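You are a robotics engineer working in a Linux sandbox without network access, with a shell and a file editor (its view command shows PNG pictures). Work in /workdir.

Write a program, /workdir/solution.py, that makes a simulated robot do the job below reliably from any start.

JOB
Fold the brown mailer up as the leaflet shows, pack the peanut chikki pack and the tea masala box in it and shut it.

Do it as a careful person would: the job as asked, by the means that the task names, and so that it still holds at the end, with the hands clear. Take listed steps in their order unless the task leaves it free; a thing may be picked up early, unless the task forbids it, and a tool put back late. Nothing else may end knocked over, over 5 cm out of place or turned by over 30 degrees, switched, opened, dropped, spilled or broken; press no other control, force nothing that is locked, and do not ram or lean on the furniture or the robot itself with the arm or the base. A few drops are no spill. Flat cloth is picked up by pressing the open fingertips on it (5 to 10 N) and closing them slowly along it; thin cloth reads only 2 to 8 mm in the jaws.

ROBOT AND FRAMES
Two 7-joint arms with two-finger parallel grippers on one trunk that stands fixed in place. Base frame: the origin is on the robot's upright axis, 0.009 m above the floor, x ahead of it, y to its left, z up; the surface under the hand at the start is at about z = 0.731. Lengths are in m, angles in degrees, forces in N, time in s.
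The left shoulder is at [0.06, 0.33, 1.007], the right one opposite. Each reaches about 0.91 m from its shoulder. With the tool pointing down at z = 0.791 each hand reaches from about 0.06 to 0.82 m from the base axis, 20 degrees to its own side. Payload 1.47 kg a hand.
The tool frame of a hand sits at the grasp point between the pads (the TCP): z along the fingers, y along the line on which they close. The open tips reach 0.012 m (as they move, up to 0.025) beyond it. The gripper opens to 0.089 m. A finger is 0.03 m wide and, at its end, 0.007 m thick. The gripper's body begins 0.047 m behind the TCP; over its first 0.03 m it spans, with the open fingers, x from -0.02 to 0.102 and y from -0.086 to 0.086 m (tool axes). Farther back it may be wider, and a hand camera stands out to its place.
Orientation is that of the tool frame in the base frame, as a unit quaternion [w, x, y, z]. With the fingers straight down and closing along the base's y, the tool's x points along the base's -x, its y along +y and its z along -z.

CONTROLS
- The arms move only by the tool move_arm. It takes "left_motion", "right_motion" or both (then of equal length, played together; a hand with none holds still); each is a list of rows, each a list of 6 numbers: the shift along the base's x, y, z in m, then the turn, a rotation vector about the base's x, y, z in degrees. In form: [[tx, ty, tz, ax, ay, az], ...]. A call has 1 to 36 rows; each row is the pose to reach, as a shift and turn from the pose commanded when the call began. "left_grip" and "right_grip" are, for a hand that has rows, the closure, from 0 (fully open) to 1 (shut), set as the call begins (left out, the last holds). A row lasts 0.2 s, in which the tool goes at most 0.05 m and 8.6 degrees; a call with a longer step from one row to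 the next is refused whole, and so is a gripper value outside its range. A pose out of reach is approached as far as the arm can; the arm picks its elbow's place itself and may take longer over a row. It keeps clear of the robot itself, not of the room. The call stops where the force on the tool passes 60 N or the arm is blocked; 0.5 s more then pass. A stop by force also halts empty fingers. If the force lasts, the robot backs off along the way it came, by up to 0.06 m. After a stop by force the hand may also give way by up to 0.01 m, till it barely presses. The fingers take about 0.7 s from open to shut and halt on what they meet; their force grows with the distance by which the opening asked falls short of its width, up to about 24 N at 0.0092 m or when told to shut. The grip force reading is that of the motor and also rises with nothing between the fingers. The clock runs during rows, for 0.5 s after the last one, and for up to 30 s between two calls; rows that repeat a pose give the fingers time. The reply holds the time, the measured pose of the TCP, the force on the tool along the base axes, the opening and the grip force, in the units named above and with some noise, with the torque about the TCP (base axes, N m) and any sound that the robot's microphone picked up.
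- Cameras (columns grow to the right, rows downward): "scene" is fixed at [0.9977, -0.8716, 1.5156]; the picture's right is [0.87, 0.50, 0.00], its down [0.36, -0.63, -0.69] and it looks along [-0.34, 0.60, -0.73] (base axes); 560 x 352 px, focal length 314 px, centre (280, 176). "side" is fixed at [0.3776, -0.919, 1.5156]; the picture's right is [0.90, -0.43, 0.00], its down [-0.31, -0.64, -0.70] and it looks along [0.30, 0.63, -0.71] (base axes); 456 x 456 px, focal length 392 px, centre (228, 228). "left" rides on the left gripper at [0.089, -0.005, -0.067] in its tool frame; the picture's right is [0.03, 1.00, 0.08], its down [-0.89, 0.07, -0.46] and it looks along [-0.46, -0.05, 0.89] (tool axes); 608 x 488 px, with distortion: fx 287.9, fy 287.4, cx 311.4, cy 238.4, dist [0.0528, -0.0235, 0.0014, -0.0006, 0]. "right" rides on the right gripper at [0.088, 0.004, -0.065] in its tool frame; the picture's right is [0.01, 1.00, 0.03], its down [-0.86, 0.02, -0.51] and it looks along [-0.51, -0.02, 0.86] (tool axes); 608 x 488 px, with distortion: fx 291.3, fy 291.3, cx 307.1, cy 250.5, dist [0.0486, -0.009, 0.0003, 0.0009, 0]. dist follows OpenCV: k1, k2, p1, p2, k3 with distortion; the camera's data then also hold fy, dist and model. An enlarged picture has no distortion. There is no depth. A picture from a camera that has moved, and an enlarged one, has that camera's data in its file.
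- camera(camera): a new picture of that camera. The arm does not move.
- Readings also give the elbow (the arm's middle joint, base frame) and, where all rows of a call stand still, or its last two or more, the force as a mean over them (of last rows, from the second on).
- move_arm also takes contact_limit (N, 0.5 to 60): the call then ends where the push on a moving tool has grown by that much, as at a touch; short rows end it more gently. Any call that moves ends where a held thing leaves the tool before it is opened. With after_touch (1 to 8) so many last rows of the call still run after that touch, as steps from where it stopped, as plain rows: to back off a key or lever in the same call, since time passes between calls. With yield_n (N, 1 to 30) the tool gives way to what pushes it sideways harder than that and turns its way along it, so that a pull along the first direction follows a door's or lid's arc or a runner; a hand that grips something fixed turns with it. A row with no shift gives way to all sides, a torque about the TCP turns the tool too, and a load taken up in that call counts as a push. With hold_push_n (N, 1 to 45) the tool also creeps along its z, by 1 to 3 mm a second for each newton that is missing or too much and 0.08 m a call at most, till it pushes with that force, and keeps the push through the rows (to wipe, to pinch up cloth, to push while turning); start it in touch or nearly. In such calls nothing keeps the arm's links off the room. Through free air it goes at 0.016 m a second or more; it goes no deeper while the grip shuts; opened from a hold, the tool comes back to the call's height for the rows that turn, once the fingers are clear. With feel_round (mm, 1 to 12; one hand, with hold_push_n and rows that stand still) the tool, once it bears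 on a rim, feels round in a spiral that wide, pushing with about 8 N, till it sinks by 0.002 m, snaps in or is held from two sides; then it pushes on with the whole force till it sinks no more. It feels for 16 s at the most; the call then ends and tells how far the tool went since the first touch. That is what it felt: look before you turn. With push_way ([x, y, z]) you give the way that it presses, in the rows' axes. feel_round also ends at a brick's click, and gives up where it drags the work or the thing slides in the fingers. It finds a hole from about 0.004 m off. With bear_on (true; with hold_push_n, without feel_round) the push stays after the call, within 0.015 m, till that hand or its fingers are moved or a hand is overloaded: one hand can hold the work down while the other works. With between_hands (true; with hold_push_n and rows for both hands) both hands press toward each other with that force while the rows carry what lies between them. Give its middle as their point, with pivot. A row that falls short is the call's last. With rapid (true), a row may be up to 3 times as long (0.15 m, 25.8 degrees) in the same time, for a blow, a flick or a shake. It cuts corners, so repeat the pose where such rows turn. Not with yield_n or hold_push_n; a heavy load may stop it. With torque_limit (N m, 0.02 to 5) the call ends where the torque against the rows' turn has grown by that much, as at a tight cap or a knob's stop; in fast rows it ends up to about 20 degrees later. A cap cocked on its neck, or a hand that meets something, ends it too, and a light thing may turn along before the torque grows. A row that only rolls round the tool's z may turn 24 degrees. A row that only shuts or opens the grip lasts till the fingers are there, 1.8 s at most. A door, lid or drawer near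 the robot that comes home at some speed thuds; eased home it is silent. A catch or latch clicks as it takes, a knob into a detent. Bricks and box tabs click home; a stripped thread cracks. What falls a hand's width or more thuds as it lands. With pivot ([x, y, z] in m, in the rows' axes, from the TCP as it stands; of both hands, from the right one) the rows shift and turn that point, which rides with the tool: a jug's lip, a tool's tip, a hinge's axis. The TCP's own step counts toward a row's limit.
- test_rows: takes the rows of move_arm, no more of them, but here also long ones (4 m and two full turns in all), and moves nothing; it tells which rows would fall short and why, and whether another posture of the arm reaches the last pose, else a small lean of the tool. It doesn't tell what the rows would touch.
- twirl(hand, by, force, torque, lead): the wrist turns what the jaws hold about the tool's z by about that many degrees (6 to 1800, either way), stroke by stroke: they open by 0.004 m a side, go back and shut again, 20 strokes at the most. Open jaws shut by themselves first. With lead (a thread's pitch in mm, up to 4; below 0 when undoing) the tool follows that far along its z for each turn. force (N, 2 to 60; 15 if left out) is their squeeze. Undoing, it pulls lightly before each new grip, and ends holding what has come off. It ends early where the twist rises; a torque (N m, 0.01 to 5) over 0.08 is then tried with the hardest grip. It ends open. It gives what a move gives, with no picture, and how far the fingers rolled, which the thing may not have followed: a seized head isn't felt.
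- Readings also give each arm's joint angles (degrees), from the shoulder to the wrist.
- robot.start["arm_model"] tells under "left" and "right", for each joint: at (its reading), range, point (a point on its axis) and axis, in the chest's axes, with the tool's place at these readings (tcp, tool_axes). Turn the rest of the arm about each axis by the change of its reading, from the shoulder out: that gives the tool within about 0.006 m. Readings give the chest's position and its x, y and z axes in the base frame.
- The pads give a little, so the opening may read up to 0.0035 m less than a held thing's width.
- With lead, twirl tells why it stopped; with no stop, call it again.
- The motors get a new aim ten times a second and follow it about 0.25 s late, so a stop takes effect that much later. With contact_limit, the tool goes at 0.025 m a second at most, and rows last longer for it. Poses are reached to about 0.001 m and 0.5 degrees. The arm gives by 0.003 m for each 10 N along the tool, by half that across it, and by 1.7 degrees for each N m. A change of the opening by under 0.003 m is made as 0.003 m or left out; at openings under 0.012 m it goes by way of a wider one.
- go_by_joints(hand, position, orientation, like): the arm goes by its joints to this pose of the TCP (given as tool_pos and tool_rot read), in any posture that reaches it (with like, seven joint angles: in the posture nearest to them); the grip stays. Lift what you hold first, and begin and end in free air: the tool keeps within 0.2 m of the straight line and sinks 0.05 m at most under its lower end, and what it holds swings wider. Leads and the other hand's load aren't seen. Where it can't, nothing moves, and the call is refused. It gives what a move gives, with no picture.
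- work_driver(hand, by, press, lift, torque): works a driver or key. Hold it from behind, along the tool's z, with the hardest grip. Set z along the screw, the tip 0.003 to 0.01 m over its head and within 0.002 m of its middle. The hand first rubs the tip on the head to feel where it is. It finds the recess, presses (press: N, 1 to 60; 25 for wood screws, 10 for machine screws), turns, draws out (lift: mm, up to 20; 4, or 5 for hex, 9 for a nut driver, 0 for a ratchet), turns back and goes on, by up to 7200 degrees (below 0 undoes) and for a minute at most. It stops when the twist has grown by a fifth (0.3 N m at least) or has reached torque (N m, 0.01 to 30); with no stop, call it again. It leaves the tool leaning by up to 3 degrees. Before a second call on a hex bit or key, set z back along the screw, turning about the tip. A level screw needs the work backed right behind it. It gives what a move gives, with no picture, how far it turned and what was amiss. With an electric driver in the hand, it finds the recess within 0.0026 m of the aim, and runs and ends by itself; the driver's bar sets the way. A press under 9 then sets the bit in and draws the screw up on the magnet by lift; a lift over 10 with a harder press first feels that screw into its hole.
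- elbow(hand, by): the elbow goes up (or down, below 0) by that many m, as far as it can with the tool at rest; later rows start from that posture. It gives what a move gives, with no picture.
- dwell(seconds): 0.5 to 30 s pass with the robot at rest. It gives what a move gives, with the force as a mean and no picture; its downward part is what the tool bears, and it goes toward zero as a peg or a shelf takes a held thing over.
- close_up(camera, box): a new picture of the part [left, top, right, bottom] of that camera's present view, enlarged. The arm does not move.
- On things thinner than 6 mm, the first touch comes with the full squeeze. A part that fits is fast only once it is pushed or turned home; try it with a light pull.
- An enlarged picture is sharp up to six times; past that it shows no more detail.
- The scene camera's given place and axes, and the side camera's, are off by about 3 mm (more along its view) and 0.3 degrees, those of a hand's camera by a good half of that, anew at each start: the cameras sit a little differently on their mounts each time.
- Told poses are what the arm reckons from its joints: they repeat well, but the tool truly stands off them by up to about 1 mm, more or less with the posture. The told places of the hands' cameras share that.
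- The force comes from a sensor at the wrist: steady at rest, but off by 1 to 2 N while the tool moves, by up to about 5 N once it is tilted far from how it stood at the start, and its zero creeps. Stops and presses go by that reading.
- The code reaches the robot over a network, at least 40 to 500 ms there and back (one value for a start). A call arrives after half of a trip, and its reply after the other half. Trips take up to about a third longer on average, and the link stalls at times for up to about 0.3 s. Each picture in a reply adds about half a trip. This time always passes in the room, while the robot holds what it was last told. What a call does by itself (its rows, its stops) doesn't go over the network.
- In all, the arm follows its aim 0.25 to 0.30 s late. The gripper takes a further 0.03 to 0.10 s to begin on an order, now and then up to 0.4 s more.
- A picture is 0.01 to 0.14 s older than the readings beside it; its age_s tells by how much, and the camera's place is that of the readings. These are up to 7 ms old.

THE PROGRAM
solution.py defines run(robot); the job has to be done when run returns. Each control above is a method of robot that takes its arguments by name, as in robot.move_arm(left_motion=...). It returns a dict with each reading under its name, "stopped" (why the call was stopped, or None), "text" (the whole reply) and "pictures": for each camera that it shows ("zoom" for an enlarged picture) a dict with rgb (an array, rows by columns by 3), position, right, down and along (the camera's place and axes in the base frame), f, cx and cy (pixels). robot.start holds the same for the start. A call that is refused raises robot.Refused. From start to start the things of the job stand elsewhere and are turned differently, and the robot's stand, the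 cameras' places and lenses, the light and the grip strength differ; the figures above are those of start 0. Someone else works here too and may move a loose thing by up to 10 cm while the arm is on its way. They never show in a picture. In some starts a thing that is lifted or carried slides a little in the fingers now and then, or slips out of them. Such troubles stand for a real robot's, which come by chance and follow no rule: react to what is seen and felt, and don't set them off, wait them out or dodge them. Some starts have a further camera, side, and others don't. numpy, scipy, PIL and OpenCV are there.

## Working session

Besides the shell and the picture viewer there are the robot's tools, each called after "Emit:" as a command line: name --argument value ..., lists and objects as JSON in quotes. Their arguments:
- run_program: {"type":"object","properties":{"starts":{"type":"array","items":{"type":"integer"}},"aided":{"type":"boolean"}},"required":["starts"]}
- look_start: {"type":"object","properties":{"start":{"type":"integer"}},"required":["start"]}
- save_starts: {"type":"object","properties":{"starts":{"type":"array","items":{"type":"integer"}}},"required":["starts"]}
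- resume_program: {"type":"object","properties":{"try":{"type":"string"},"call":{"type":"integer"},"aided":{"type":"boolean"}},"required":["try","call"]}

Start 0 reads:
time_s: 0.0
left_tool_pos: [0.4347, 0.159, 1.0145]
left_tool_rot: [0.0, 0.0, 1.0, 0.0]
left_ft_force: [0.0, 0.0, 0.0]
left_wrist_torque: [0.0, 0.0, 0.0]
left_opening: 0.0888
left_grasp_force: 0.1
left_joint angles: [49.9, -13.8, -23.0, 122.3, -5.7, 70.5, -150.6]
left_elbow: [0.0611, 0.3611, 1.3028]
right_tool_pos: [0.5123, -0.268, 1.0208]
right_tool_rot: [0.0, -0.002, 1.0, -0.001]
right_ft_force: [0.0, 0.0, 0.0]
right_wrist_torque: [0.0, 0.0, 0.0]
right_opening: 0.0888
right_grasp_force: 0.0
right_joint angles: [97.5, -28.6, -75.3, 111.2, -28.4, 78.3, -149.7]
right_elbow: [0.1272, -0.451, 1.271]
chest position: [-0.0001, -0.0, 1.007]
chest axes: [[1.0, 0.0, 0.0], [0.0, 1.0, 0.0], [0.0, 0.0, 1.0]]
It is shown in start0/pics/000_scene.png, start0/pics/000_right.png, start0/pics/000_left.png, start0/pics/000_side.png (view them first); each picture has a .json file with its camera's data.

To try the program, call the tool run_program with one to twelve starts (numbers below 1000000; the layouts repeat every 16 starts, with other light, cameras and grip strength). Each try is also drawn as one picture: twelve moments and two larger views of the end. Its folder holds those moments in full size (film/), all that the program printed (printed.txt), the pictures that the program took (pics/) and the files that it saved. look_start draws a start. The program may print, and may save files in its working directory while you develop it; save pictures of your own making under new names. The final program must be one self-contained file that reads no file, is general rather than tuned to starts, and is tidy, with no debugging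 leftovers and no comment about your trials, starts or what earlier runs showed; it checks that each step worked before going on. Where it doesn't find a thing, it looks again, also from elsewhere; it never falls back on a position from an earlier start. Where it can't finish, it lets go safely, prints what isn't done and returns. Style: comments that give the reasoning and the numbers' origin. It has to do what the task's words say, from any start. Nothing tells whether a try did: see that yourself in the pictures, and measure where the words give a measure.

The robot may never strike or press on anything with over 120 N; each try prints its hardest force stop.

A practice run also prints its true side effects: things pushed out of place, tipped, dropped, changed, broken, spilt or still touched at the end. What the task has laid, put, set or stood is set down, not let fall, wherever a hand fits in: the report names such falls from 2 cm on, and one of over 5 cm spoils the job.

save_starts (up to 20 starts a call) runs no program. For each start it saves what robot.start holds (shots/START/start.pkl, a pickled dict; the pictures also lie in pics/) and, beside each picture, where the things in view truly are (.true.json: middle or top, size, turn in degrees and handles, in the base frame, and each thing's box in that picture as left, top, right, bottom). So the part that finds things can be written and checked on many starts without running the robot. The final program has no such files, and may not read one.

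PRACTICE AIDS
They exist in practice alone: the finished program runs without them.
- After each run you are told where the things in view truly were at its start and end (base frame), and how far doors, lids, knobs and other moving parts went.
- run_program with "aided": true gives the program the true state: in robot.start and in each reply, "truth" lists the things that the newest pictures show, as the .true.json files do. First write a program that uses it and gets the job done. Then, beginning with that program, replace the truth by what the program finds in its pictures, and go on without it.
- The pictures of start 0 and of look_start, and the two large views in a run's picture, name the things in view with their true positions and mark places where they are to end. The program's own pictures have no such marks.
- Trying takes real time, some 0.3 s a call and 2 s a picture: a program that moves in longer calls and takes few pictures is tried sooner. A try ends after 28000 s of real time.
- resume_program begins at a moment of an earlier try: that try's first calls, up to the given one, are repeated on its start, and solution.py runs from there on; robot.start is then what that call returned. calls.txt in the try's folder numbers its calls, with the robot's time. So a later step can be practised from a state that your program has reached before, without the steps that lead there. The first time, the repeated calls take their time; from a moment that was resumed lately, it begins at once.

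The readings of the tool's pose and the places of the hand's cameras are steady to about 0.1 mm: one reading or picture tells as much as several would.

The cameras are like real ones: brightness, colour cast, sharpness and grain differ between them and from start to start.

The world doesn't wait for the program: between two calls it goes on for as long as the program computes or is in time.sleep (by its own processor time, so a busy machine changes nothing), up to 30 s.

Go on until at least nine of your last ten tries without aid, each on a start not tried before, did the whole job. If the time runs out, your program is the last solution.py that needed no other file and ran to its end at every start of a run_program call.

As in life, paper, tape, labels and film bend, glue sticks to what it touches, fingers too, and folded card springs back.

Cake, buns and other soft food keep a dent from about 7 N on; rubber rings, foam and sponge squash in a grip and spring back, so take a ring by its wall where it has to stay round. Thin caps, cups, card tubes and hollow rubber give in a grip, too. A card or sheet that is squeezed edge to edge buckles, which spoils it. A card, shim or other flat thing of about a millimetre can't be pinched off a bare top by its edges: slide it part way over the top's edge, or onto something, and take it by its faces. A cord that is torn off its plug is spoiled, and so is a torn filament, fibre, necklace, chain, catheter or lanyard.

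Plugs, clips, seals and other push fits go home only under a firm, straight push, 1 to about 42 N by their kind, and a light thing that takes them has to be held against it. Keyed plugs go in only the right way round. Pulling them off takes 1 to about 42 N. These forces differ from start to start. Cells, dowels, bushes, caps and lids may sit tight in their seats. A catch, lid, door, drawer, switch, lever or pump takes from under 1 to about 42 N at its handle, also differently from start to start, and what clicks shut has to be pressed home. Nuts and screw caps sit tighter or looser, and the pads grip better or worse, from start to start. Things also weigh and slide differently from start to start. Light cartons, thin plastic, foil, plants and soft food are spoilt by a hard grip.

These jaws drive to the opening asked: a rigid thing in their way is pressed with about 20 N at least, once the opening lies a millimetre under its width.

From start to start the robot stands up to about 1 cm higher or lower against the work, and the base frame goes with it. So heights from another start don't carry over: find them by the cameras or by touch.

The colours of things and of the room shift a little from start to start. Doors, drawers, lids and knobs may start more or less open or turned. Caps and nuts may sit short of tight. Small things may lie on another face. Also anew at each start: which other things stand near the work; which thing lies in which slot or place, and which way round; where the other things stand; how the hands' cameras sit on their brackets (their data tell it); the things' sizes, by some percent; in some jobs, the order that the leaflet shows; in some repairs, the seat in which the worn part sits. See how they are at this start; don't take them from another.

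```bash
cd /workdir; ls -laR . | head -50; cat start0/pics/*.json; nproc; free -g
```

```text
.:
total 16
drwxr-xr-x  4 agent agent 4096 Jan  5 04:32 .
drwxr-xr-x 22 root  root  4096 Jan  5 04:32 ..
drwxr-xr-x  2 agent agent 4096 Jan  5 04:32 pics
drwxr-xr-x  3 agent agent 4096 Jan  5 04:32 start0

./pics:
total 8
drwxr-xr-x 2 agent agent 4096 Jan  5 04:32 .
drwxr-xr-x 4 agent agent 4096 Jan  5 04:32 ..

./start0:
total 12
drwxr-xr-x 3 agent agent 4096 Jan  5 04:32 .
drwxr-xr-x 4 agent agent 4096 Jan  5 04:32 ..
drwxr-xr-x 2 agent agent 4096 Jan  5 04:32 pics

./start0/pics:
total 1352
drwxr-xr-x 2 agent agent   4096 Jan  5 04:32 .
drwxr-xr-x 3 agent agent   4096 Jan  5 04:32 ..
-rw-r--r-- 1 agent agent    279 Jan  1  1970 000_left.json
-rw-r--r-- 1 agent agent 376871 Jan  1  1970 000_left.png
-rw-r--r-- 1 agent agent    276 Jan  1  1970 000_right.json
-rw-r--r-- 1 agent agent 424301 Jan  1  1970 000_right.png
-rw-r--r-- 1 agent agent    197 Jan  1  1970 000_scene.json
-rw-r--r-- 1 agent agent 258763 Jan  1  1970 000_scene.png
-rw-r--r-- 1 agent agent    198 Jan  1  1970 000_side.json
-rw-r--r-- 1 agent agent 287056 Jan  1  1970 000_side.png
{"position": [0.3474, 0.1529, 1.0823], "right": [-0.0332, 0.9964, -0.0772], "down": [0.8873, 0.0649, 0.4568], "along": [0.4601, -0.0533, -0.8863], "f": 287.9, "cx": 311.4, "cy": 238.4, "fy": 287.4, "dist": [0.0528, -0.0235, 0.0014, -0.0006, 0], "model": "radial", "age_s": 0.036}{"position": [0.4253, -0.2637, 1.0861], "right": [-0.015, 0.9994, -0.0298], "down": [0.8594, 0.0281, 0.5107], "along": [0.5112, -0.018, -0.8593], "f": 291.3, "cx": 307.1, "cy": 250.5, "fy": 291.3, "dist": [0.0486, -0.009, 0.0003, 0.0009, 0], "model": "radial", "age_s": 0.041}{"position": [0.9977, -0.8716, 1.5156], "right": [0.8684, 0.4959, 0.0], "down": [0.3596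, -0.6297, -0.6886], "along": [-0.3415, 0.598, -0.7251], "f": 313.9, "cx": 280.0, "cy": 176.0, "age_s": 0.072}{"position": [0.3776, -0.919, 1.5156], "right": [0.9022, -0.4313, 0.0], "down": [-0.3065, -0.6413, -0.7034], "along": [0.3034, 0.6347, -0.7108], "f": 392.3, "cx": 228.0, "cy": 228.0, "age_s": 0.084}2
               total        used        free      shared  buff/cache   available
Mem:               3           0           3           0           0           3
Swap:              0           0           0
```

View /workdir/start0/pics/000_scene.png

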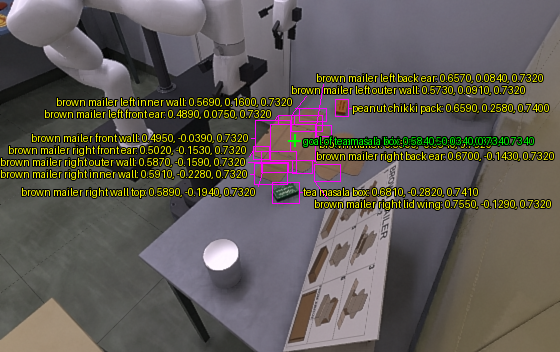

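View /workdir/start0/pics/000_right.png

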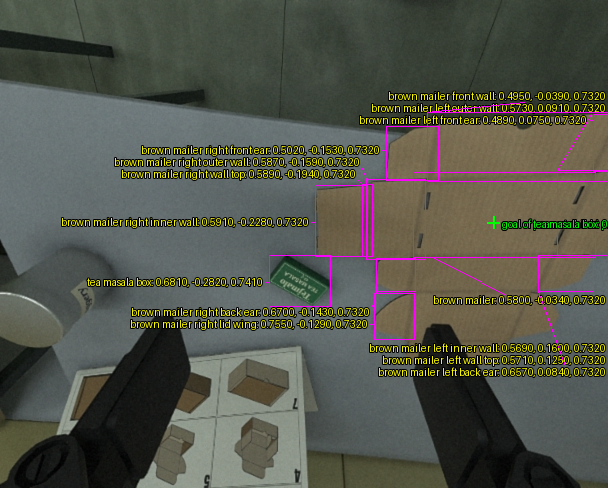

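View /workdir/start0/pics/000_left.png

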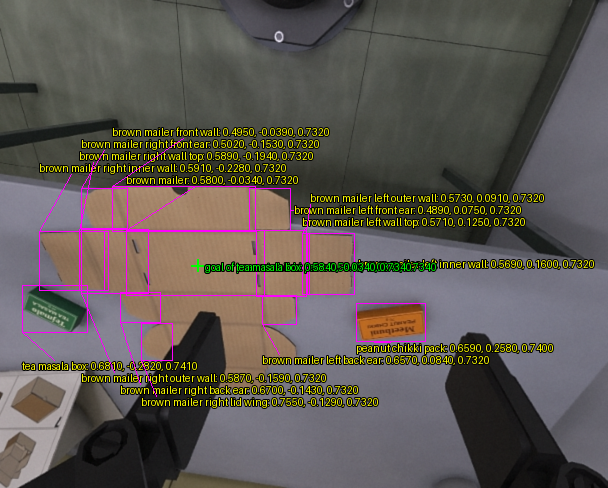

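View /workdir/start0/pics/000_side.png

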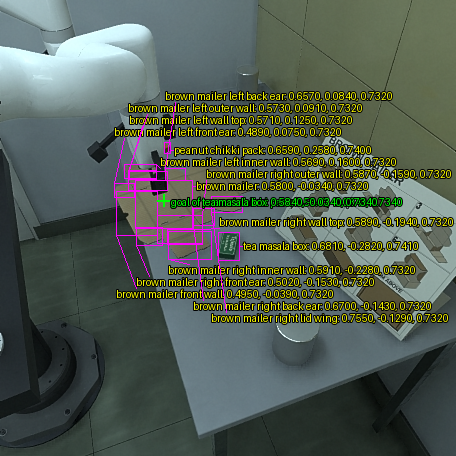

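Emit:
save_starts --starts '[0,1,2,3,4,5,6,7,8,9,10,11,12,13,14,15]'

```text
shots/0: start.pkl, pics/000_scene.true.json, pics/000_right.true.json, pics/000_left.true.json, pics/000_side.true.json
shots/1: start.pkl, pics/000_scene.true.json, pics/000_right.true.json, pics/000_left.true.json, pics/000_side.true.json
shots/2: start.pkl, pics/000_scene.true.json, pics/000_right.true.json, pics/000_left.true.json, pics/000_side.true.json
shots/3: start.pkl, pics/000_scene.true.json, pics/000_right.true.json, pics/000_left.true.json, pics/000_side.true.json
shots/4: start.pkl, pics/000_scene.true.json, pics/000_right.true.json, pics/000_left.true.json, pics/000_side.true.json
shots/5: start.pkl, pics/000_scene.true.json, pics/000_right.true.json, pics/000_left.true.json, pics/000_side.true.json
shots/6: start.pkl, pics/000_scene.true.json, pics/000_right.true.json, pics/000_left.true.json, pics/000_side.true.json
shots/7: start.pkl, pics/000_scene.true.json, pics/000_right.true.json, pics/000_left.true.json, pics/000_side.true.json
shots/8: start.pkl, pics/000_scene.true.json, pics/000_right.true.json, pics/000_left.true.json, pics/000_side.true.json
shots/9: start.pkl, pics/000_scene.true.json, pics/000_right.true.json, pics/000_left.true.json, pics/000_side.true.json
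shots/10: start.pkl, pics/000_scene.true.json, pics/000_right.true.json, pics/000_left.true.json, pics/000_side.true.json
shots/11: start.pkl, pics/000_scene.true.json, pics/000_right.true.json, pics/000_left.true.json, pics/000_side.true.json
shots/12: start.pkl, pics/000_scene.true.json, pics/000_right.true.json, pics/000_left.true.json, pics/000_side.true.json
shots/13: start.pkl, pics/000_scene.true.json, pics/000_right.true.json, pics/000_left.true.json, pics/000_side.true.json
shots/14: start.pkl, pics/000_scene.true.json, pics/000_right.true.json, pics/000_left.true.json, pics/000_side.true.json
shots/15: start.pkl, pics/000_scene.true.json, pics/000_right.true.json, pics/000_left.true.json, pics/000_side.true.json
```

```bash
cd /workdir; ls shots/0 shots/0/pics; python3 -c "
import json
for c in ['scene','left']:
    d=json.load(open('shots/0/pics/000_%s.true.json'%c))
    print(type(d))
    for t in (d if isinstance(d,list) else d.items()): print(t)
"; python3 -c "
import pickle
d=pickle.load(open('shots/0/start.pkl','rb'))
for k,v in d.items():
    if k=='pictures':
        for c,p in v.items(): print(c,{a:(b if a!='rgb' else b.shape) for a,b in p.items()})
    else: print(k,v)
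"; pip list 2>/dev/null
```

```text
shots/0:
pics
start.pkl

shots/0/pics:
000_left.json
000_left.png
000_left.true.json
000_right.json
000_right.png
000_right.true.json
000_scene.json
000_scene.png
000_scene.true.json
000_side.json
000_side.png
000_side.true.json
<class 'dict'>
('time_s', 0.0)
('things', [{'name': 'brown mailer', 'centre': [0.58, -0.034, 0.732], 'size': [0.186, 0.108, 0.003], 'yaw': -87.0, 'tilt': 0, 'foot_top_z': [0.731, 0.734], 'box': [270, 124, 315, 160]}, {'name': 'peanut chikki pack', 'centre': [0.659, 0.258, 0.74], 'size': [0.096, 0.045, 0.018], 'yaw': -74.0, 'tilt': 0, 'foot_top_z': [0.731, 0.749], 'box': [335, 99, 348, 116]}, {'name': 'brown mailer inside', 'top': [0.584, -0.034, 0.734], 'size': [0.142, 0.081], 'yaw': -87.0}, {'name': 'tea masala box', 'centre': [0.681, -0.282, 0.741], 'size': [0.078, 0.044, 0.019], 'yaw': -124.0, 'tilt': 0, 'foot_top_z': [0.731, 0.75], 'box': [272, 182, 299, 203]}, {'name': 'brown mailer left front ear', 'centre': [0.489, 0.075, 0.732], 'handles': [[0.492, 0.093, 0.732]], 'moves': 'turns', 'axis': [1.0, 0.06, 0.0], 'pivot': [0.488, 0.051, 0.732], 'now': -0.0, 'shut_open': [90.0, 0.0], 'box': [278, 115, 294, 124]}, {'name': 'brown mailer right inner wall', 'centre': [0.591, -0.228, 0.732], 'handles': [[0.592, -0.251, 0.732]], 'moves': 'turns', 'axis': [-1.0, -0.06, 0.0], 'pivot': [0.589, -0.197, 0.732], 'now': 0.0, 'shut_open': [90.0, 0.0], 'box': [254, 163, 287, 184]}, {'name': 'brown mailer right wall top', 'centre': [0.589, -0.194, 0.732], 'moves': 'turns', 'axis': [-1.0, -0.06, 0.0], 'pivot': [0.589, -0.19, 0.732], 'now': 0.0, 'shut_open': [90.0, 0.0], 'box': [262, 162, 288, 172]}, {'name': 'brown mailer right front ear', 'centre': [0.502, -0.153, 0.732], 'handles': [[0.507, -0.17, 0.732]], 'moves': 'turns',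 'axis': [-1.0, -0.06, 0.0], 'pivot': [0.499, -0.129, 0.732], 'now': -0.0, 'shut_open': [90.0, 0.0], 'box': [253, 146, 269, 159]}, {'name': 'brown mailer left inner wall', 'centre': [0.569, 0.16, 0.732], 'handles': [[0.567, 0.183, 0.732]], 'moves': 'turns', 'axis': [1.0, 0.06, 0.0], 'pivot': [0.57, 0.129, 0.732], 'now': 0.0, 'shut_open': [90.0, 0.0], 'box': [299, 108, 326, 121]}, {'name': 'brown mailer left wall top', 'centre': [0.571, 0.125, 0.732], 'moves': 'turns', 'axis': [1.0, 0.06, 0.0], 'pivot': [0.571, 0.122, 0.732], 'now': 0.0, 'shut_open': [90.0, 0.0]}, {'name': 'brown mailer right outer wall', 'centre': [0.587, -0.159, 0.732], 'moves': 'turns', 'axis': [-1.0, -0.06, 0.0], 'pivot': [0.585, -0.127, 0.732], 'now': -0.0, 'shut_open': [90.0, 0.0], 'box': [261, 151, 296, 172]}, {'name': 'brown mailer left outer wall', 'centre': [0.573, 0.091, 0.732], 'moves': 'turns', 'axis': [1.0, 0.06, 0.0], 'pivot': [0.574, 0.059, 0.732], 'now': -0.0, 'shut_open': [90.0, 0.0], 'box': [291, 115, 322, 131]}, {'name': 'brown mailer front wall', 'centre': [0.495, -0.039, 0.732], 'moves': 'turns', 'axis': [-0.06, 1.0, 0.0], 'pivot': [0.526, -0.037, 0.732], 'now': -0.0, 'shut_open': [90.0, 0.0], 'box': [255, 120, 290, 151]}, {'name': 'brown mailer right back ear', 'centre': [0.67, -0.143, 0.732], 'handles': [[0.667, -0.161, 0.732]], 'moves': 'turns', 'axis': [-1.0, -0.06, 0.0], 'pivot': [0.671, -0.119, 0.732], 'now': 0.0, 'shut_open': [90.0, 0.0], 'box': [292, 160, 312, 173]}, {'name': 'brown mailer left back ear', 'centre': [0.657, 0.084, 0.732], 'handles': [[0.652, 0.102, 0.732]], 'moves': 'turns', 'axis': [1.0, 0.06, 0.0], 'pivot': [0.661, 0.061, 0.732], 'now': 0.0, 'shut_open': [90.0, 0.0], 'box': [316, 125, 331, 136]}, {'name': 'brown mailer right lid wing', 'centre': [0.755, -0.129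, 0.732], 'handles': [[0.767, -0.152, 0.732]], 'moves': 'turns', 'axis': [-1.0, -0.06, 0.0], 'pivot': [0.752, -0.106, 0.732], 'now': 0.0, 'shut_open': [90.0, 0.0], 'box': [314, 164, 340, 181]}])
<class 'dict'>
('time_s', 0.0)
('things', [{'name': 'brown mailer', 'centre': [0.58, -0.034, 0.732], 'size': [0.186, 0.108, 0.003], 'yaw': -87.0, 'tilt': 0, 'foot_top_z': [0.731, 0.734], 'box': [126, 230, 264, 295]}, {'name': 'peanut chikki pack', 'centre': [0.659, 0.258, 0.74], 'size': [0.096, 0.045, 0.018], 'yaw': -74.0, 'tilt': 0, 'foot_top_z': [0.731, 0.749], 'box': [356, 303, 425, 341]}, {'name': 'brown mailer inside', 'top': [0.584, -0.034, 0.734], 'size': [0.142, 0.081], 'yaw': -87.0}, {'name': 'tea masala box', 'centre': [0.681, -0.282, 0.741], 'size': [0.078, 0.044, 0.019], 'yaw': -124.0, 'tilt': 0, 'foot_top_z': [0.731, 0.75], 'box': [22, 285, 87, 332]}, {'name': 'brown mailer left front ear', 'centre': [0.489, 0.075, 0.732], 'handles': [[0.492, 0.093, 0.732]], 'moves': 'turns', 'axis': [1.0, 0.06, 0.0], 'pivot': [0.488, 0.051, 0.732], 'now': -0.0, 'shut_open': [90.0, 0.0], 'box': [249, 188, 290, 230]}, {'name': 'brown mailer right inner wall', 'centre': [0.591, -0.228, 0.732], 'handles': [[0.592, -0.251, 0.732]], 'moves': 'turns', 'axis': [-1.0, -0.06, 0.0], 'pivot': [0.589, -0.197, 0.732], 'now': 0.0, 'shut_open': [90.0, 0.0], 'box': [39, 231, 104, 290]}, {'name': 'brown mailer right wall top', 'centre': [0.589, -0.194, 0.732], 'moves': 'turns', 'axis': [-1.0, -0.06, 0.0], 'pivot': [0.589, -0.19, 0.732], 'now': 0.0, 'shut_open': [90.0, 0.0], 'box': [79, 231, 108, 290]}, {'name': 'brown mailer right front ear', 'centre': [0.502, -0.153, 0.732], 'handles': [[0.507, -0.17, 0.732]], 'moves': 'turns', 'axis': [-1.0, -0.06, 0.0], 'pivot': [0.499, -0.129, 0.732], 'now': -0.0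, 'shut_open': [90.0, 0.0], 'box': [81, 188, 127, 228]}, {'name': 'brown mailer left inner wall', 'centre': [0.569, 0.16, 0.732], 'handles': [[0.567, 0.183, 0.732]], 'moves': 'turns', 'axis': [1.0, 0.06, 0.0], 'pivot': [0.57, 0.129, 0.732], 'now': 0.0, 'shut_open': [90.0, 0.0], 'box': [307, 233, 354, 294]}, {'name': 'brown mailer left wall top', 'centre': [0.571, 0.125, 0.732], 'moves': 'turns', 'axis': [1.0, 0.06, 0.0], 'pivot': [0.571, 0.122, 0.732], 'now': 0.0, 'shut_open': [90.0, 0.0], 'box': [302, 233, 309, 294]}, {'name': 'brown mailer right outer wall', 'centre': [0.587, -0.159, 0.732], 'moves': 'turns', 'axis': [-1.0, -0.06, 0.0], 'pivot': [0.585, -0.127, 0.732], 'now': -0.0, 'shut_open': [90.0, 0.0], 'box': [81, 229, 148, 293]}, {'name': 'brown mailer left outer wall', 'centre': [0.573, 0.091, 0.732], 'moves': 'turns', 'axis': [1.0, 0.06, 0.0], 'pivot': [0.574, 0.059, 0.732], 'now': -0.0, 'shut_open': [90.0, 0.0], 'box': [256, 230, 306, 296]}, {'name': 'brown mailer front wall', 'centre': [0.495, -0.039, 0.732], 'moves': 'turns', 'axis': [-0.06, 1.0, 0.0], 'pivot': [0.526, -0.037, 0.732], 'now': -0.0, 'shut_open': [90.0, 0.0], 'box': [112, 186, 255, 231]}, {'name': 'brown mailer right back ear', 'centre': [0.67, -0.143, 0.732], 'handles': [[0.667, -0.161, 0.732]], 'moves': 'turns', 'axis': [-1.0, -0.06, 0.0], 'pivot': [0.671, -0.119, 0.732], 'now': 0.0, 'shut_open': [90.0, 0.0], 'box': [120, 292, 160, 322]}, {'name': 'brown mailer left back ear', 'centre': [0.657, 0.084, 0.732], 'handles': [[0.652, 0.102, 0.732]], 'moves': 'turns', 'axis': [1.0, 0.06, 0.0], 'pivot': [0.661, 0.061, 0.732], 'now': 0.0, 'shut_open': [90.0, 0.0], 'box': [262, 295, 296, 324]}, {'name': 'brown mailer right lid wing', 'centre': [0.755, -0.129, 0.732], 'handles': [[0.767, -0.152, 0.732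]], 'moves': 'turns', 'axis': [-1.0, -0.06, 0.0], 'pivot': [0.752, -0.106, 0.732], 'now': 0.0, 'shut_open': [90.0, 0.0], 'box': [141, 323, 172, 360]}])
stopped None
text time_s: 0.0
left_tool_pos: [0.4347, 0.159, 1.0145]
left_tool_rot: [0.0, 0.0, 1.0, 0.0]
left_ft_force: [0.0, 0.0, 0.0]
left_wrist_torque: [0.0, 0.0, 0.0]
left_opening: 0.0888
left_grasp_force: 0.1
left_joint angles: [49.9, -13.8, -23.0, 122.3, -5.7, 70.5, -150.6]
left_elbow: [0.0611, 0.3611, 1.3028]
right_tool_pos: [0.5123, -0.268, 1.0208]
right_tool_rot: [0.0, -0.002, 1.0, -0.001]
right_ft_force: [0.0, 0.0, 0.0]
right_wrist_torque: [0.0, 0.0, 0.0]
right_opening: 0.0888
right_grasp_force: 0.0
right_joint angles: [97.5, -28.6, -75.3, 111.2, -28.4, 78.3, -149.7]
right_elbow: [0.1272, -0.451, 1.271]
chest position: [-0.0001, -0.0, 1.007]
chest axes: [[1.0, 0.0, 0.0], [0.0, 1.0, 0.0], [0.0, 0.0, 1.0]]
time_s 0.0
left_tool_pos [0.4347, 0.159, 1.0145]
left_tool_rot [0.0, 0.0, 1.0, 0.0]
left_ft_force [0.0, 0.0, 0.0]
left_wrist_torque [0.0, 0.0, 0.0]
left_opening 0.0888
left_grasp_force 0.1
left_joint angles [49.9, -13.8, -23.0, 122.3, -5.7, 70.5, -150.6]
left_elbow [0.0611, 0.3611, 1.3028]
right_tool_pos [0.5123, -0.268, 1.0208]
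right_tool_rot [0.0, -0.002, 1.0, -0.001]
right_ft_force [0.0, 0.0, 0.0]
right_wrist_torque [0.0, 0.0, 0.0]
right_opening 0.0888
right_grasp_force 0.0
right_joint angles [97.5, -28.6, -75.3, 111.2, -28.4, 78.3, -149.7]
right_elbow [0.1272, -0.451, 1.271]
chest position [-0.0001, -0.0, 1.007]
chest axes [[1.0, 0.0, 0.0], [0.0, 1.0, 0.0], [0.0, 0.0, 1.0]]
scene {'position': array([ 0.9977, -0.8716,  1.5156]), 'right': array([0.8684, 0.4959, 0.    ]), 'down': array([ 0.3596, -0.6297, -0.6886]), 'along': array([-0.3415,  0.598 , -0.7251]), 'f': 313.9, 'cx': 280.0, 'cy': 176.0, 'age_s': 0.072, 'rgb': (352, 560, 3)}
right {'position': array([ 0.4253, -0.2637,  1.0861]), 'right': array([-0.015 ,  0.9994, -0.0298]), 'down': array([0.8594, 0.0281, 0.5107]), 'along': array([ 0.5112, -0.018 , -0.8593]), 'f': 291.3, 'cx': 307.1, 'cy': 250.5, 'fy': 291.3, 'dist': array([ 0.0486, -0.009 ,  0.0003,  0.0009,  0.    ]), 'model': 'radial', 'age_s': 0.041, 'rgb': (488, 608, 3)}
left {'position': array([0.3474, 0.1529, 1.0823]), 'right': array([-0.0332,  0.9964, -0.0772]), 'down': array([0.8873, 0.0649, 0.4568]), 'along': array([ 0.4601, -0.0533, -0.8863]), 'f': 287.9, 'cx': 311.4, 'cy': 238.4, 'fy': 287.4, 'dist': array([ 0.0528, -0.0235,  0.0014, -0.0006,  0.    ]), 'model': 'radial', 'age_s': 0.036, 'rgb': (488, 608, 3)}
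side {'position': array([ 0.3776, -0.919 ,  1.5156]), 'right': array([ 0.9022, -0.4313,  0.    ]), 'down': array([-0.3065, -0.6413, -0.7034]), 'along': array([ 0.3034,  0.6347, -0.7108]), 'f': 392.3, 'cx': 228.0, 'cy': 228.0, 'age_s': 0.084, 'rgb': (456, 456, 3)}
arm_model {'left': {'at': [49.91, -13.77, -22.99, 122.29, -5.65, 70.5, -150.57], 'range': [[-175.0, 175.0], [-116.0, 118.0], [-175.0, 175.0], [-3.0, 181.0], [-175.0, 175.0], [-95.0, 178.0], [-175.0, 175.0]], 'point': [[0.06, 0.33, 0.0], [0.06, 0.33, 0.0], [0.0151, 0.3833, 0.2846], [0.061, 0.3606, 0.2961], [0.3684, 0.1961, 0.2545], [0.3684, 0.1961, 0.2545], [0.4347, 0.1588, 0.1575]], 'axis': [[0.0, 0.0, -1.0], [0.765, 0.644, 0.0], [0.1533, -0.1821, -0.9713], [0.46, 0.883, -0.0929], [-0.8212, 0.4629, 0.3336], [0.491, 0.8712, -0.0001], [-0.0002, 0.0002, 1.0]], 'slides': [False, False, False, False, False, False, False], 'tcp': [0.4347, 0.1588, 0.0077], 'tool_axes': [[-1.0, -0.0003, -0.0002], [-0.0003, 1.0, -0.0002], [0.0002, -0.0002, -1.0]]}, 'right': {'at': [97.48, -28.65, -75.25, 111.2, -28.37, 78.32, -149.74], 'range': [[-175.0, 175.0], [-116.0, 118.0], [-175.0, 175.0], [-3.0, 181.0], [-175.0, 175.0], [-95.0, 178.0], [-175.0, 175.0]], 'point': [[0.06, -0.33, 0.0], [0.06, -0.33, 0.0], [0.0783, -0.4693, 0.2571], [0.1271, -0.451, 0.2635], [0.4468, -0.3058, 0.2606], [0.4468, -0.3058, 0.2606], [0.5123, -0.2675, 0.1635]], 'axis': [[0.0, 0.0, 1.0], [-0.9915, -0.1302, 0.0], [0.0624, -0.4754, 0.8776], [-0.3629, 0.8083, 0.4636], [0.8442, 0.4958, -0.2036], [-0.5068, 0.8621, -0.0019], [0.0, -0.0022, -1.0]], 'slides': [False, False, False, False, False, False, False], 'tcp': [0.5123, -0.2679, 0.0137], 'tool_axes': [[-1.0, -0.0033, 0.0], [-0.0032, 1.0, -0.0022], [0.0, -0.0022, -1.0]]}}
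```

```bash
cd /workdir; python3 --version; python3 -c "
import importlib
for m in ['numpy','scipy','cv2','PIL','matplotlib','mujoco','skimage','numba','torch']:
    try:
        x=importlib.import_module(m); print(m,x.__version__)
    except Exception as e: print(m,'no')
"; which gcc g++ cc; python3 -c "
import json,glob
for s in range(16):
    th={}
    for f in glob.glob('shots/%d/pics/*.true.json'%s):
        for t in json.load(open(f))['things']: th[t['name']]=t
    print(s)
    for n in ['brown mailer','brown mailer inside','peanut chikki pack','tea masala box']:
        t=th.get(n)
        if t: print('   ',n,t.get('centre',t.get('top')),t['size'],t['yaw'],t.get('foot_top_z'))
    print('    others',[n for n in th if 'mailer' not in n], len(th))
    if s==0:
        for n,t in th.items(): print(t)
"
```

```text
Python 3.13.15
numpy 2.3.5
scipy 1.16.1
cv2 4.12.0
PIL 12.3.0
matplotlib no
mujoco 3.10.0
skimage no
numba no
torch no
0
    brown mailer [0.58, -0.034, 0.732] [0.186, 0.108, 0.003] -87.0 [0.731, 0.734]
    brown mailer inside [0.584, -0.034, 0.734] [0.142, 0.081] -87.0 None
    peanut chikki pack [0.659, 0.258, 0.74] [0.096, 0.045, 0.018] -74.0 [0.731, 0.749]
    tea masala box [0.681, -0.282, 0.741] [0.078, 0.044, 0.019] -124.0 [0.731, 0.75]
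    others ['peanut chikki pack', 'tea masala box'] 16
{'name': 'brown mailer', 'centre': [0.58, -0.034, 0.732], 'size': [0.186, 0.108, 0.003], 'yaw': -87.0, 'tilt': 0, 'foot_top_z': [0.731, 0.734], 'box': [126, 230, 264, 295]}
{'name': 'peanut chikki pack', 'centre': [0.659, 0.258, 0.74], 'size': [0.096, 0.045, 0.018], 'yaw': -74.0, 'tilt': 0, 'foot_top_z': [0.731, 0.749], 'box': [356, 303, 425, 341]}
{'name': 'brown mailer inside', 'top': [0.584, -0.034, 0.734], 'size': [0.142, 0.081], 'yaw': -87.0}
{'name': 'tea masala box', 'centre': [0.681, -0.282, 0.741], 'size': [0.078, 0.044, 0.019], 'yaw': -124.0, 'tilt': 0, 'foot_top_z': [0.731, 0.75], 'box': [22, 285, 87, 332]}
{'name': 'brown mailer left front ear', 'centre': [0.489, 0.075, 0.732], 'handles': [[0.492, 0.093, 0.732]], 'moves': 'turns', 'axis': [1.0, 0.06, 0.0], 'pivot': [0.488, 0.051, 0.732], 'now': -0.0, 'shut_open': [90.0, 0.0], 'box': [249, 188, 290, 230]}
{'name': 'brown mailer right inner wall', 'centre': [0.591, -0.228, 0.732], 'handles': [[0.592, -0.251, 0.732]], 'moves': 'turns', 'axis': [-1.0, -0.06, 0.0], 'pivot': [0.589, -0.197, 0.732], 'now': 0.0, 'shut_open': [90.0, 0.0], 'box': [39, 231, 104, 290]}
{'name': 'brown mailer right wall top', 'centre': [0.589, -0.194, 0.732], 'moves': 'turns', 'axis': [-1.0, -0.06, 0.0], 'pivot': [0.589, -0.19, 0.732], 'now': 0.0, 'shut_open': [90.0, 0.0], 'box': [79, 231, 108, 290]}
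{'name': 'brown mailer right front ear', 'centre': [0.502, -0.153, 0.732], 'handles': [[0.507, -0.17, 0.732]], 'moves': 'turns', 'axis': [-1.0, -0.06, 0.0], 'pivot': [0.499, -0.129, 0.732], 'now': -0.0, 'shut_open': [90.0, 0.0], 'box': [81, 188, 127, 228]}
{'name': 'brown mailer left inner wall', 'centre': [0.569, 0.16, 0.732], 'handles': [[0.567, 0.183, 0.732]], 'moves': 'turns', 'axis': [1.0, 0.06, 0.0], 'pivot': [0.57, 0.129, 0.732], 'now': 0.0, 'shut_open': [90.0, 0.0], 'box': [307, 233, 354, 294]}
{'name': 'brown mailer left wall top', 'centre': [0.571, 0.125, 0.732], 'moves': 'turns', 'axis': [1.0, 0.06, 0.0], 'pivot': [0.571, 0.122, 0.732], 'now': 0.0, 'shut_open': [90.0, 0.0], 'box': [302, 233, 309, 294]}
{'name': 'brown mailer right outer wall', 'centre': [0.587, -0.159, 0.732], 'moves': 'turns', 'axis': [-1.0, -0.06, 0.0], 'pivot': [0.585, -0.127, 0.732], 'now': -0.0, 'shut_open': [90.0, 0.0], 'box': [81, 229, 148, 293]}
{'name': 'brown mailer left outer wall', 'centre': [0.573, 0.091, 0.732], 'moves': 'turns', 'axis': [1.0, 0.06, 0.0], 'pivot': [0.574, 0.059, 0.732], 'now': -0.0, 'shut_open': [90.0, 0.0], 'box': [256, 230, 306, 296]}
{'name': 'brown mailer front wall', 'centre': [0.495, -0.039, 0.732], 'moves': 'turns', 'axis': [-0.06, 1.0, 0.0], 'pivot': [0.526, -0.037, 0.732], 'now': -0.0, 'shut_open': [90.0, 0.0], 'box': [112, 186, 255, 231]}
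{'name': 'brown mailer right back ear', 'centre': [0.67, -0.143, 0.732], 'handles': [[0.667, -0.161, 0.732]], 'moves': 'turns', 'axis': [-1.0, -0.06, 0.0], 'pivot': [0.671, -0.119, 0.732], 'now': 0.0, 'shut_open': [90.0, 0.0], 'box': [120, 292, 160, 322]}
{'name': 'brown mailer left back ear', 'centre': [0.657, 0.084, 0.732], 'handles': [[0.652, 0.102, 0.732]], 'moves': 'turns', 'axis': [1.0, 0.06, 0.0], 'pivot': [0.661, 0.061, 0.732], 'now': 0.0, 'shut_open': [90.0, 0.0], 'box': [262, 295, 296, 324]}
{'name': 'brown mailer right lid wing', 'centre': [0.755, -0.129, 0.732], 'handles': [[0.767, -0.152, 0.732]], 'moves': 'turns', 'axis': [-1.0, -0.06, 0.0], 'pivot': [0.752, -0.106, 0.732], 'now': 0.0, 'shut_open': [90.0, 0.0], 'box': [141, 323, 172, 360]}
1
    brown mailer [0.594, -0.035, 0.743] [0.186, 0.108, 0.003] -111.0 [0.741, 0.744]
    brown mailer inside [0.598, -0.036, 0.744] [0.142, 0.081] -111.0 None
    peanut chikki pack [0.643, 0.304, 0.75] [0.084, 0.039, 0.017] -104.0 [0.741, 0.758]
    tea masala box [0.589, -0.319, 0.751] [0.085, 0.048, 0.02] -144.0 [0.741, 0.761]
    others ['peanut chikki pack', 'tea masala box'] 16
2
    brown mailer [0.557, 0.119, 0.751] [0.186, 0.108, 0.003] -94.0 [0.75, 0.753]
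    brown mailer inside [0.561, 0.119, 0.753] [0.142, 0.081] -94.0 None
    peanut chikki pack [0.634, -0.141, 0.759] [0.088, 0.041, 0.018] -95.0 [0.75, 0.768]
    tea masala box [0.699, 0.386, 0.76] [0.081, 0.045, 0.02] -72.0 [0.75, 0.77]
    others ['peanut chikki pack', 'tea masala box'] 16
3
    brown mailer [0.597, 0.019, 0.747] [0.186, 0.108, 0.003] -73.0 [0.745, 0.748]
    brown mailer inside [0.601, 0.02, 0.748] [0.142, 0.081] -73.0 None
    peanut chikki pack [0.729, 0.315, 0.754] [0.084, 0.039, 0.017] -125.0 [0.745, 0.762]
    tea masala box [0.639, -0.315, 0.756] [0.081, 0.046, 0.021] -85.0 [0.745, 0.766]
    others ['peanut chikki pack', 'tea masala box', 'tamarind canister', 'steel tumbler'] 15
4
    brown mailer [0.603, -0.073, 0.733] [0.186, 0.108, 0.003] -110.0 [0.731, 0.734]
    brown mailer inside [0.607, -0.075, 0.734] [0.142, 0.081] -110.0 None
    peanut chikki pack [0.691, 0.315, 0.74] [0.088, 0.041, 0.017] -95.0 [0.731, 0.748]
    tea masala box [0.668, -0.331, 0.742] [0.078, 0.044, 0.021] -121.0 [0.731, 0.752]
    others ['peanut chikki pack', 'tea masala box'] 16
5
    brown mailer [0.614, -0.014, 0.751] [0.186, 0.108, 0.003] -115.0 [0.75, 0.753]
    brown mailer inside [0.618, -0.016, 0.753] [0.142, 0.081] -115.0 None
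    peanut chikki pack [0.67, -0.243, 0.759] [0.083, 0.039, 0.018] 74.0 [0.75, 0.768]
    tea masala box [0.552, 0.226, 0.76] [0.084, 0.047, 0.022] 88.0 [0.75, 0.771]
    others ['peanut chikki pack', 'tea masala box'] 16
6
    brown mailer [0.588, 0.018, 0.733] [0.186, 0.108, 0.003] -87.0 [0.732, 0.735]
    brown mailer inside [0.592, 0.018, 0.735] [0.142, 0.081] -87.0 None
    peanut chikki pack [0.682, 0.236, 0.741] [0.096, 0.045, 0.019] -43.0 [0.732, 0.751]
    tea masala box [0.566, -0.29, 0.741] [0.086, 0.048, 0.019] -76.0 [0.732, 0.751]
    others ['peanut chikki pack', 'tea masala box'] 16
7
    brown mailer [0.594, -0.065, 0.747] [0.186, 0.108, 0.003] -124.0 [0.745, 0.748]
    brown mailer inside [0.597, -0.068, 0.748] [0.142, 0.081] -124.0 None
    peanut chikki pack [0.636, 0.237, 0.753] [0.095, 0.044, 0.017] -107.0 [0.745, 0.762]
    tea masala box [0.6, -0.372, 0.755] [0.085, 0.048, 0.021] -83.0 [0.745, 0.766]
    others ['peanut chikki pack', 'tea masala box'] 16
8
    brown mailer [0.594, -0.042, 0.737] [0.186, 0.108, 0.003] -77.0 [0.735, 0.738]
    brown mailer inside [0.598, -0.041, 0.738] [0.142, 0.081] -77.0 None
    peanut chikki pack [0.73, 0.315, 0.745] [0.092, 0.043, 0.019] -106.0 [0.735, 0.754]
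    tea masala box [0.554, -0.292, 0.746] [0.076, 0.042, 0.02] -133.0 [0.735, 0.756]
    others ['peanut chikki pack', 'tea masala box', 'cleaner bottle', 'steel water bottle'] 16
9
    brown mailer [0.563, -0.044, 0.748] [0.186, 0.108, 0.003] -97.0 [0.747, 0.75]
    brown mailer inside [0.567, -0.044, 0.75] [0.142, 0.081] -97.0 None
    peanut chikki pack [0.698, -0.33, 0.756] [0.094, 0.044, 0.019] -126.0 [0.747, 0.765]
    tea masala box [0.592, 0.289, 0.756] [0.082, 0.046, 0.02] -89.0 [0.747, 0.766]
    others ['peanut chikki pack', 'tea masala box'] 16
10
    brown mailer [0.595, 0.019, 0.742] [0.186, 0.108, 0.003] -90.0 [0.741, 0.744]
    brown mailer inside [0.599, 0.019, 0.744] [0.142, 0.081] -90.0 None
    peanut chikki pack [0.676, 0.361, 0.749] [0.096, 0.045, 0.017] -72.0 [0.741, 0.758]
    tea masala box [0.723, -0.296, 0.75] [0.08, 0.045, 0.019] -81.0 [0.741, 0.759]
    others ['peanut chikki pack', 'tea masala box'] 16
11
    brown mailer [0.581, -0.009, 0.739] [0.186, 0.108, 0.003] -106.0 [0.737, 0.74]
    brown mailer inside [0.585, -0.01, 0.74] [0.142, 0.081] -106.0 None
    peanut chikki pack [0.739, -0.256, 0.747] [0.097, 0.045, 0.019] -125.0 [0.737, 0.756]
    tea masala box [0.622, 0.304, 0.747] [0.085, 0.048, 0.021] -99.0 [0.737, 0.758]
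    others ['peanut chikki pack', 'tea masala box', 'tamarind canister'] 16
12
    brown mailer [0.593, -0.021, 0.738] [0.186, 0.108, 0.003] -80.0 [0.736, 0.739]
    brown mailer inside [0.596, -0.02, 0.739] [0.142, 0.081] -80.0 None
    peanut chikki pack [0.574, -0.325, 0.744] [0.097, 0.045, 0.017] -109.0 [0.736, 0.753]
    tea masala box [0.658, 0.285, 0.746] [0.085, 0.048, 0.02] -80.0 [0.736, 0.756]
    others ['peanut chikki pack', 'tea masala box'] 16
13
    brown mailer [0.589, -0.074, 0.739] [0.186, 0.108, 0.003] -73.0 [0.737, 0.74]
    brown mailer inside [0.593, -0.073, 0.74] [0.142, 0.081] -73.0 None
    peanut chikki pack [0.679, 0.268, 0.746] [0.087, 0.04, 0.018] -116.0 [0.737, 0.755]
    tea masala box [0.689, -0.37, 0.748] [0.086, 0.049, 0.021] -66.0 [0.737, 0.758]
    others ['peanut chikki pack', 'tea masala box', 'rice tin'] 13
14
    brown mailer [0.576, 0.008, 0.743] [0.186, 0.108, 0.003] -89.0 [0.742, 0.745]
    brown mailer inside [0.58, 0.008, 0.745] [0.142, 0.081] -89.0 None
    peanut chikki pack [0.544, 0.288, 0.75] [0.085, 0.04, 0.017] -70.0 [0.742, 0.758]
    tea masala box [0.619, -0.283, 0.751] [0.076, 0.043, 0.019] -91.0 [0.742, 0.761]
    others ['peanut chikki pack', 'tea masala box'] 16
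15
    brown mailer [0.595, 0.048, 0.75] [0.186, 0.108, 0.003] -132.0 [0.749, 0.752]
    brown mailer inside [0.598, 0.046, 0.752] [0.142, 0.081] -132.0 None
    peanut chikki pack [0.601, 0.367, 0.758] [0.089, 0.041, 0.018] -83.0 [0.749, 0.767]
    tea masala box [0.615, -0.227, 0.759] [0.08, 0.045, 0.02] -88.0 [0.749, 0.769]
    others ['peanut chikki pack', 'tea masala box', 'rice tin'] 16which: no gcc in (/usr/local/sbin:/usr/local/bin:/usr/sbin:/usr/bin:/sbin:/bin)
which: no g++ in (/usr/local/sbin:/usr/local/bin:/usr/sbin:/usr/bin:/sbin:/bin)
which: no cc in (/usr/local/sbin:/usr/local/bin:/usr/sbin:/usr/bin:/sbin:/bin)
```

```bash
cd /workdir; mkdir -p dev; python3 -c "
import pickle,numpy as np
from PIL import Image
for cam in ['scene','left','right','side']:
    ims=[pickle.load(open('shots/%d/start.pkl'%s,'rb'))['pictures'][cam]['rgb'] for s in range(16)]
    g=np.vstack([np.hstack(ims[i*4:i*4+4]) for i in range(4)])
    Image.fromarray(g).save('dev/all_%s.png'%cam)
"
```

```text
(no output)
```

View /workdir/dev/all_scene.png

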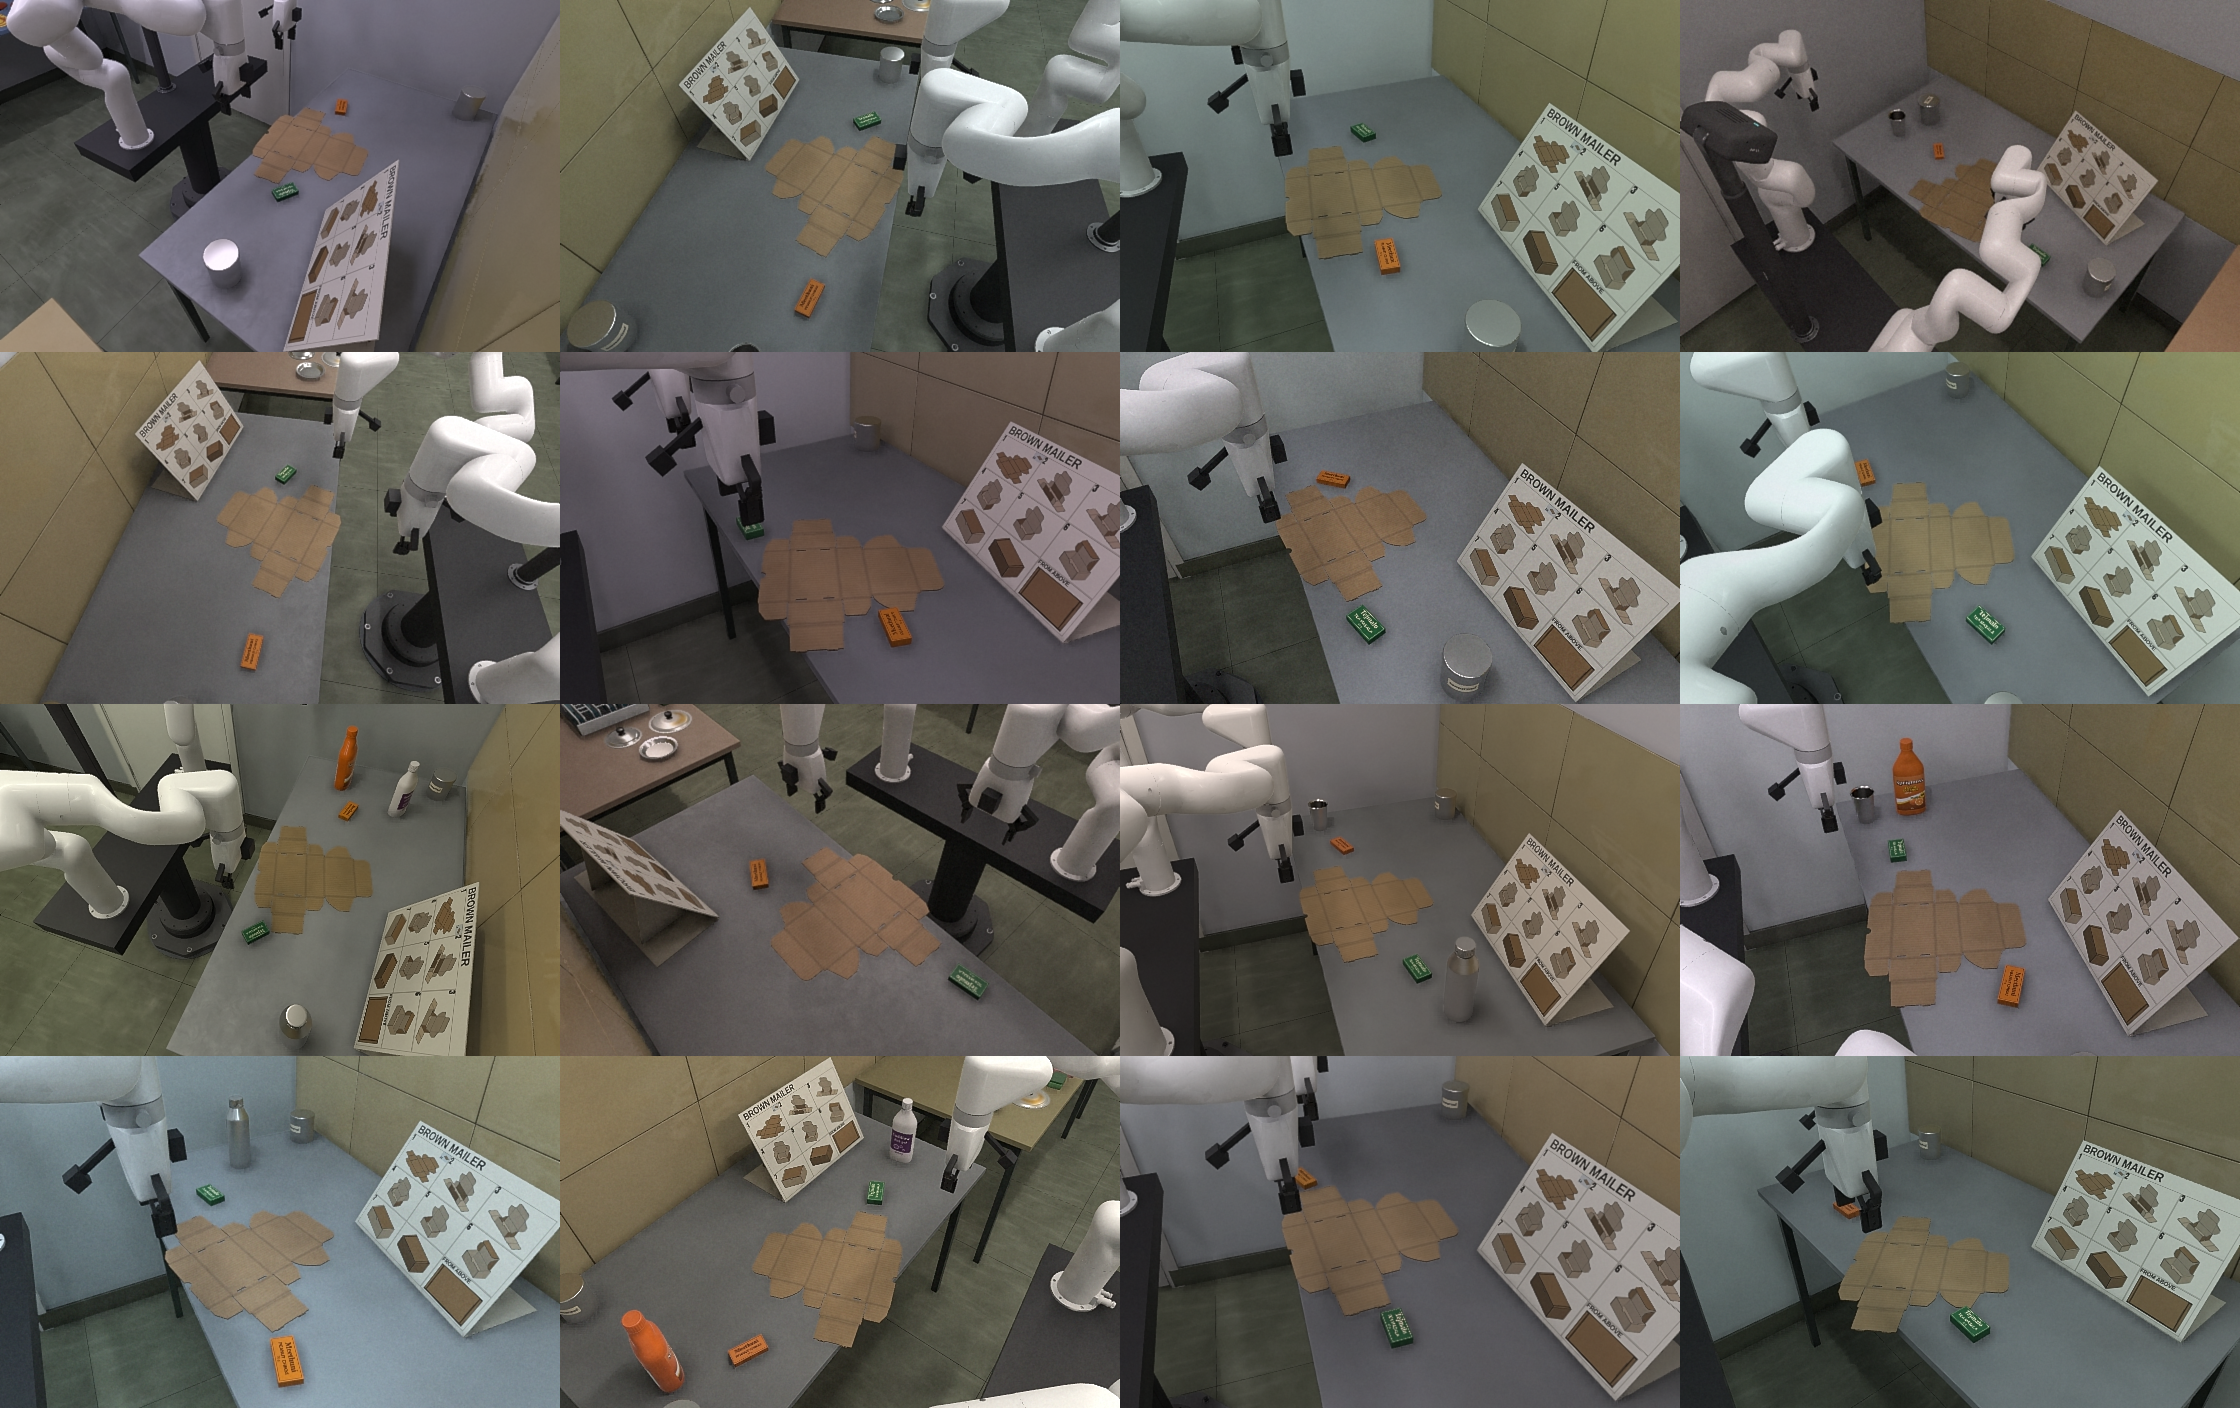

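```bash
cd /workdir; cat > solution.py <<'EOF'
import numpy as np
def run(robot):
    r=robot.close_up(camera='scene',box=[355,100,560,352])
    print(r['text']); print({k:(v if k!='rgb' else v.shape) for k,v in r['pictures']['zoom'].items()})
    for b in ([385,100,475,190],[440,140,530,230],[480,180,560,270],[360,150,440,240],[410,180,490,260],[460,230,540,310],[385,210,465,290],[430,255,510,345]):
        robot.close_up(camera='scene',box=b)
    robot.close_up(camera='scene',box=[150,120,340,270])
    robot.close_up(camera='scene',box=[70,30,210,170])
    robot.close_up(camera='scene',box=[135,110,185,160])
    print(dir(robot))
EOF
```

```text
(no output)
```

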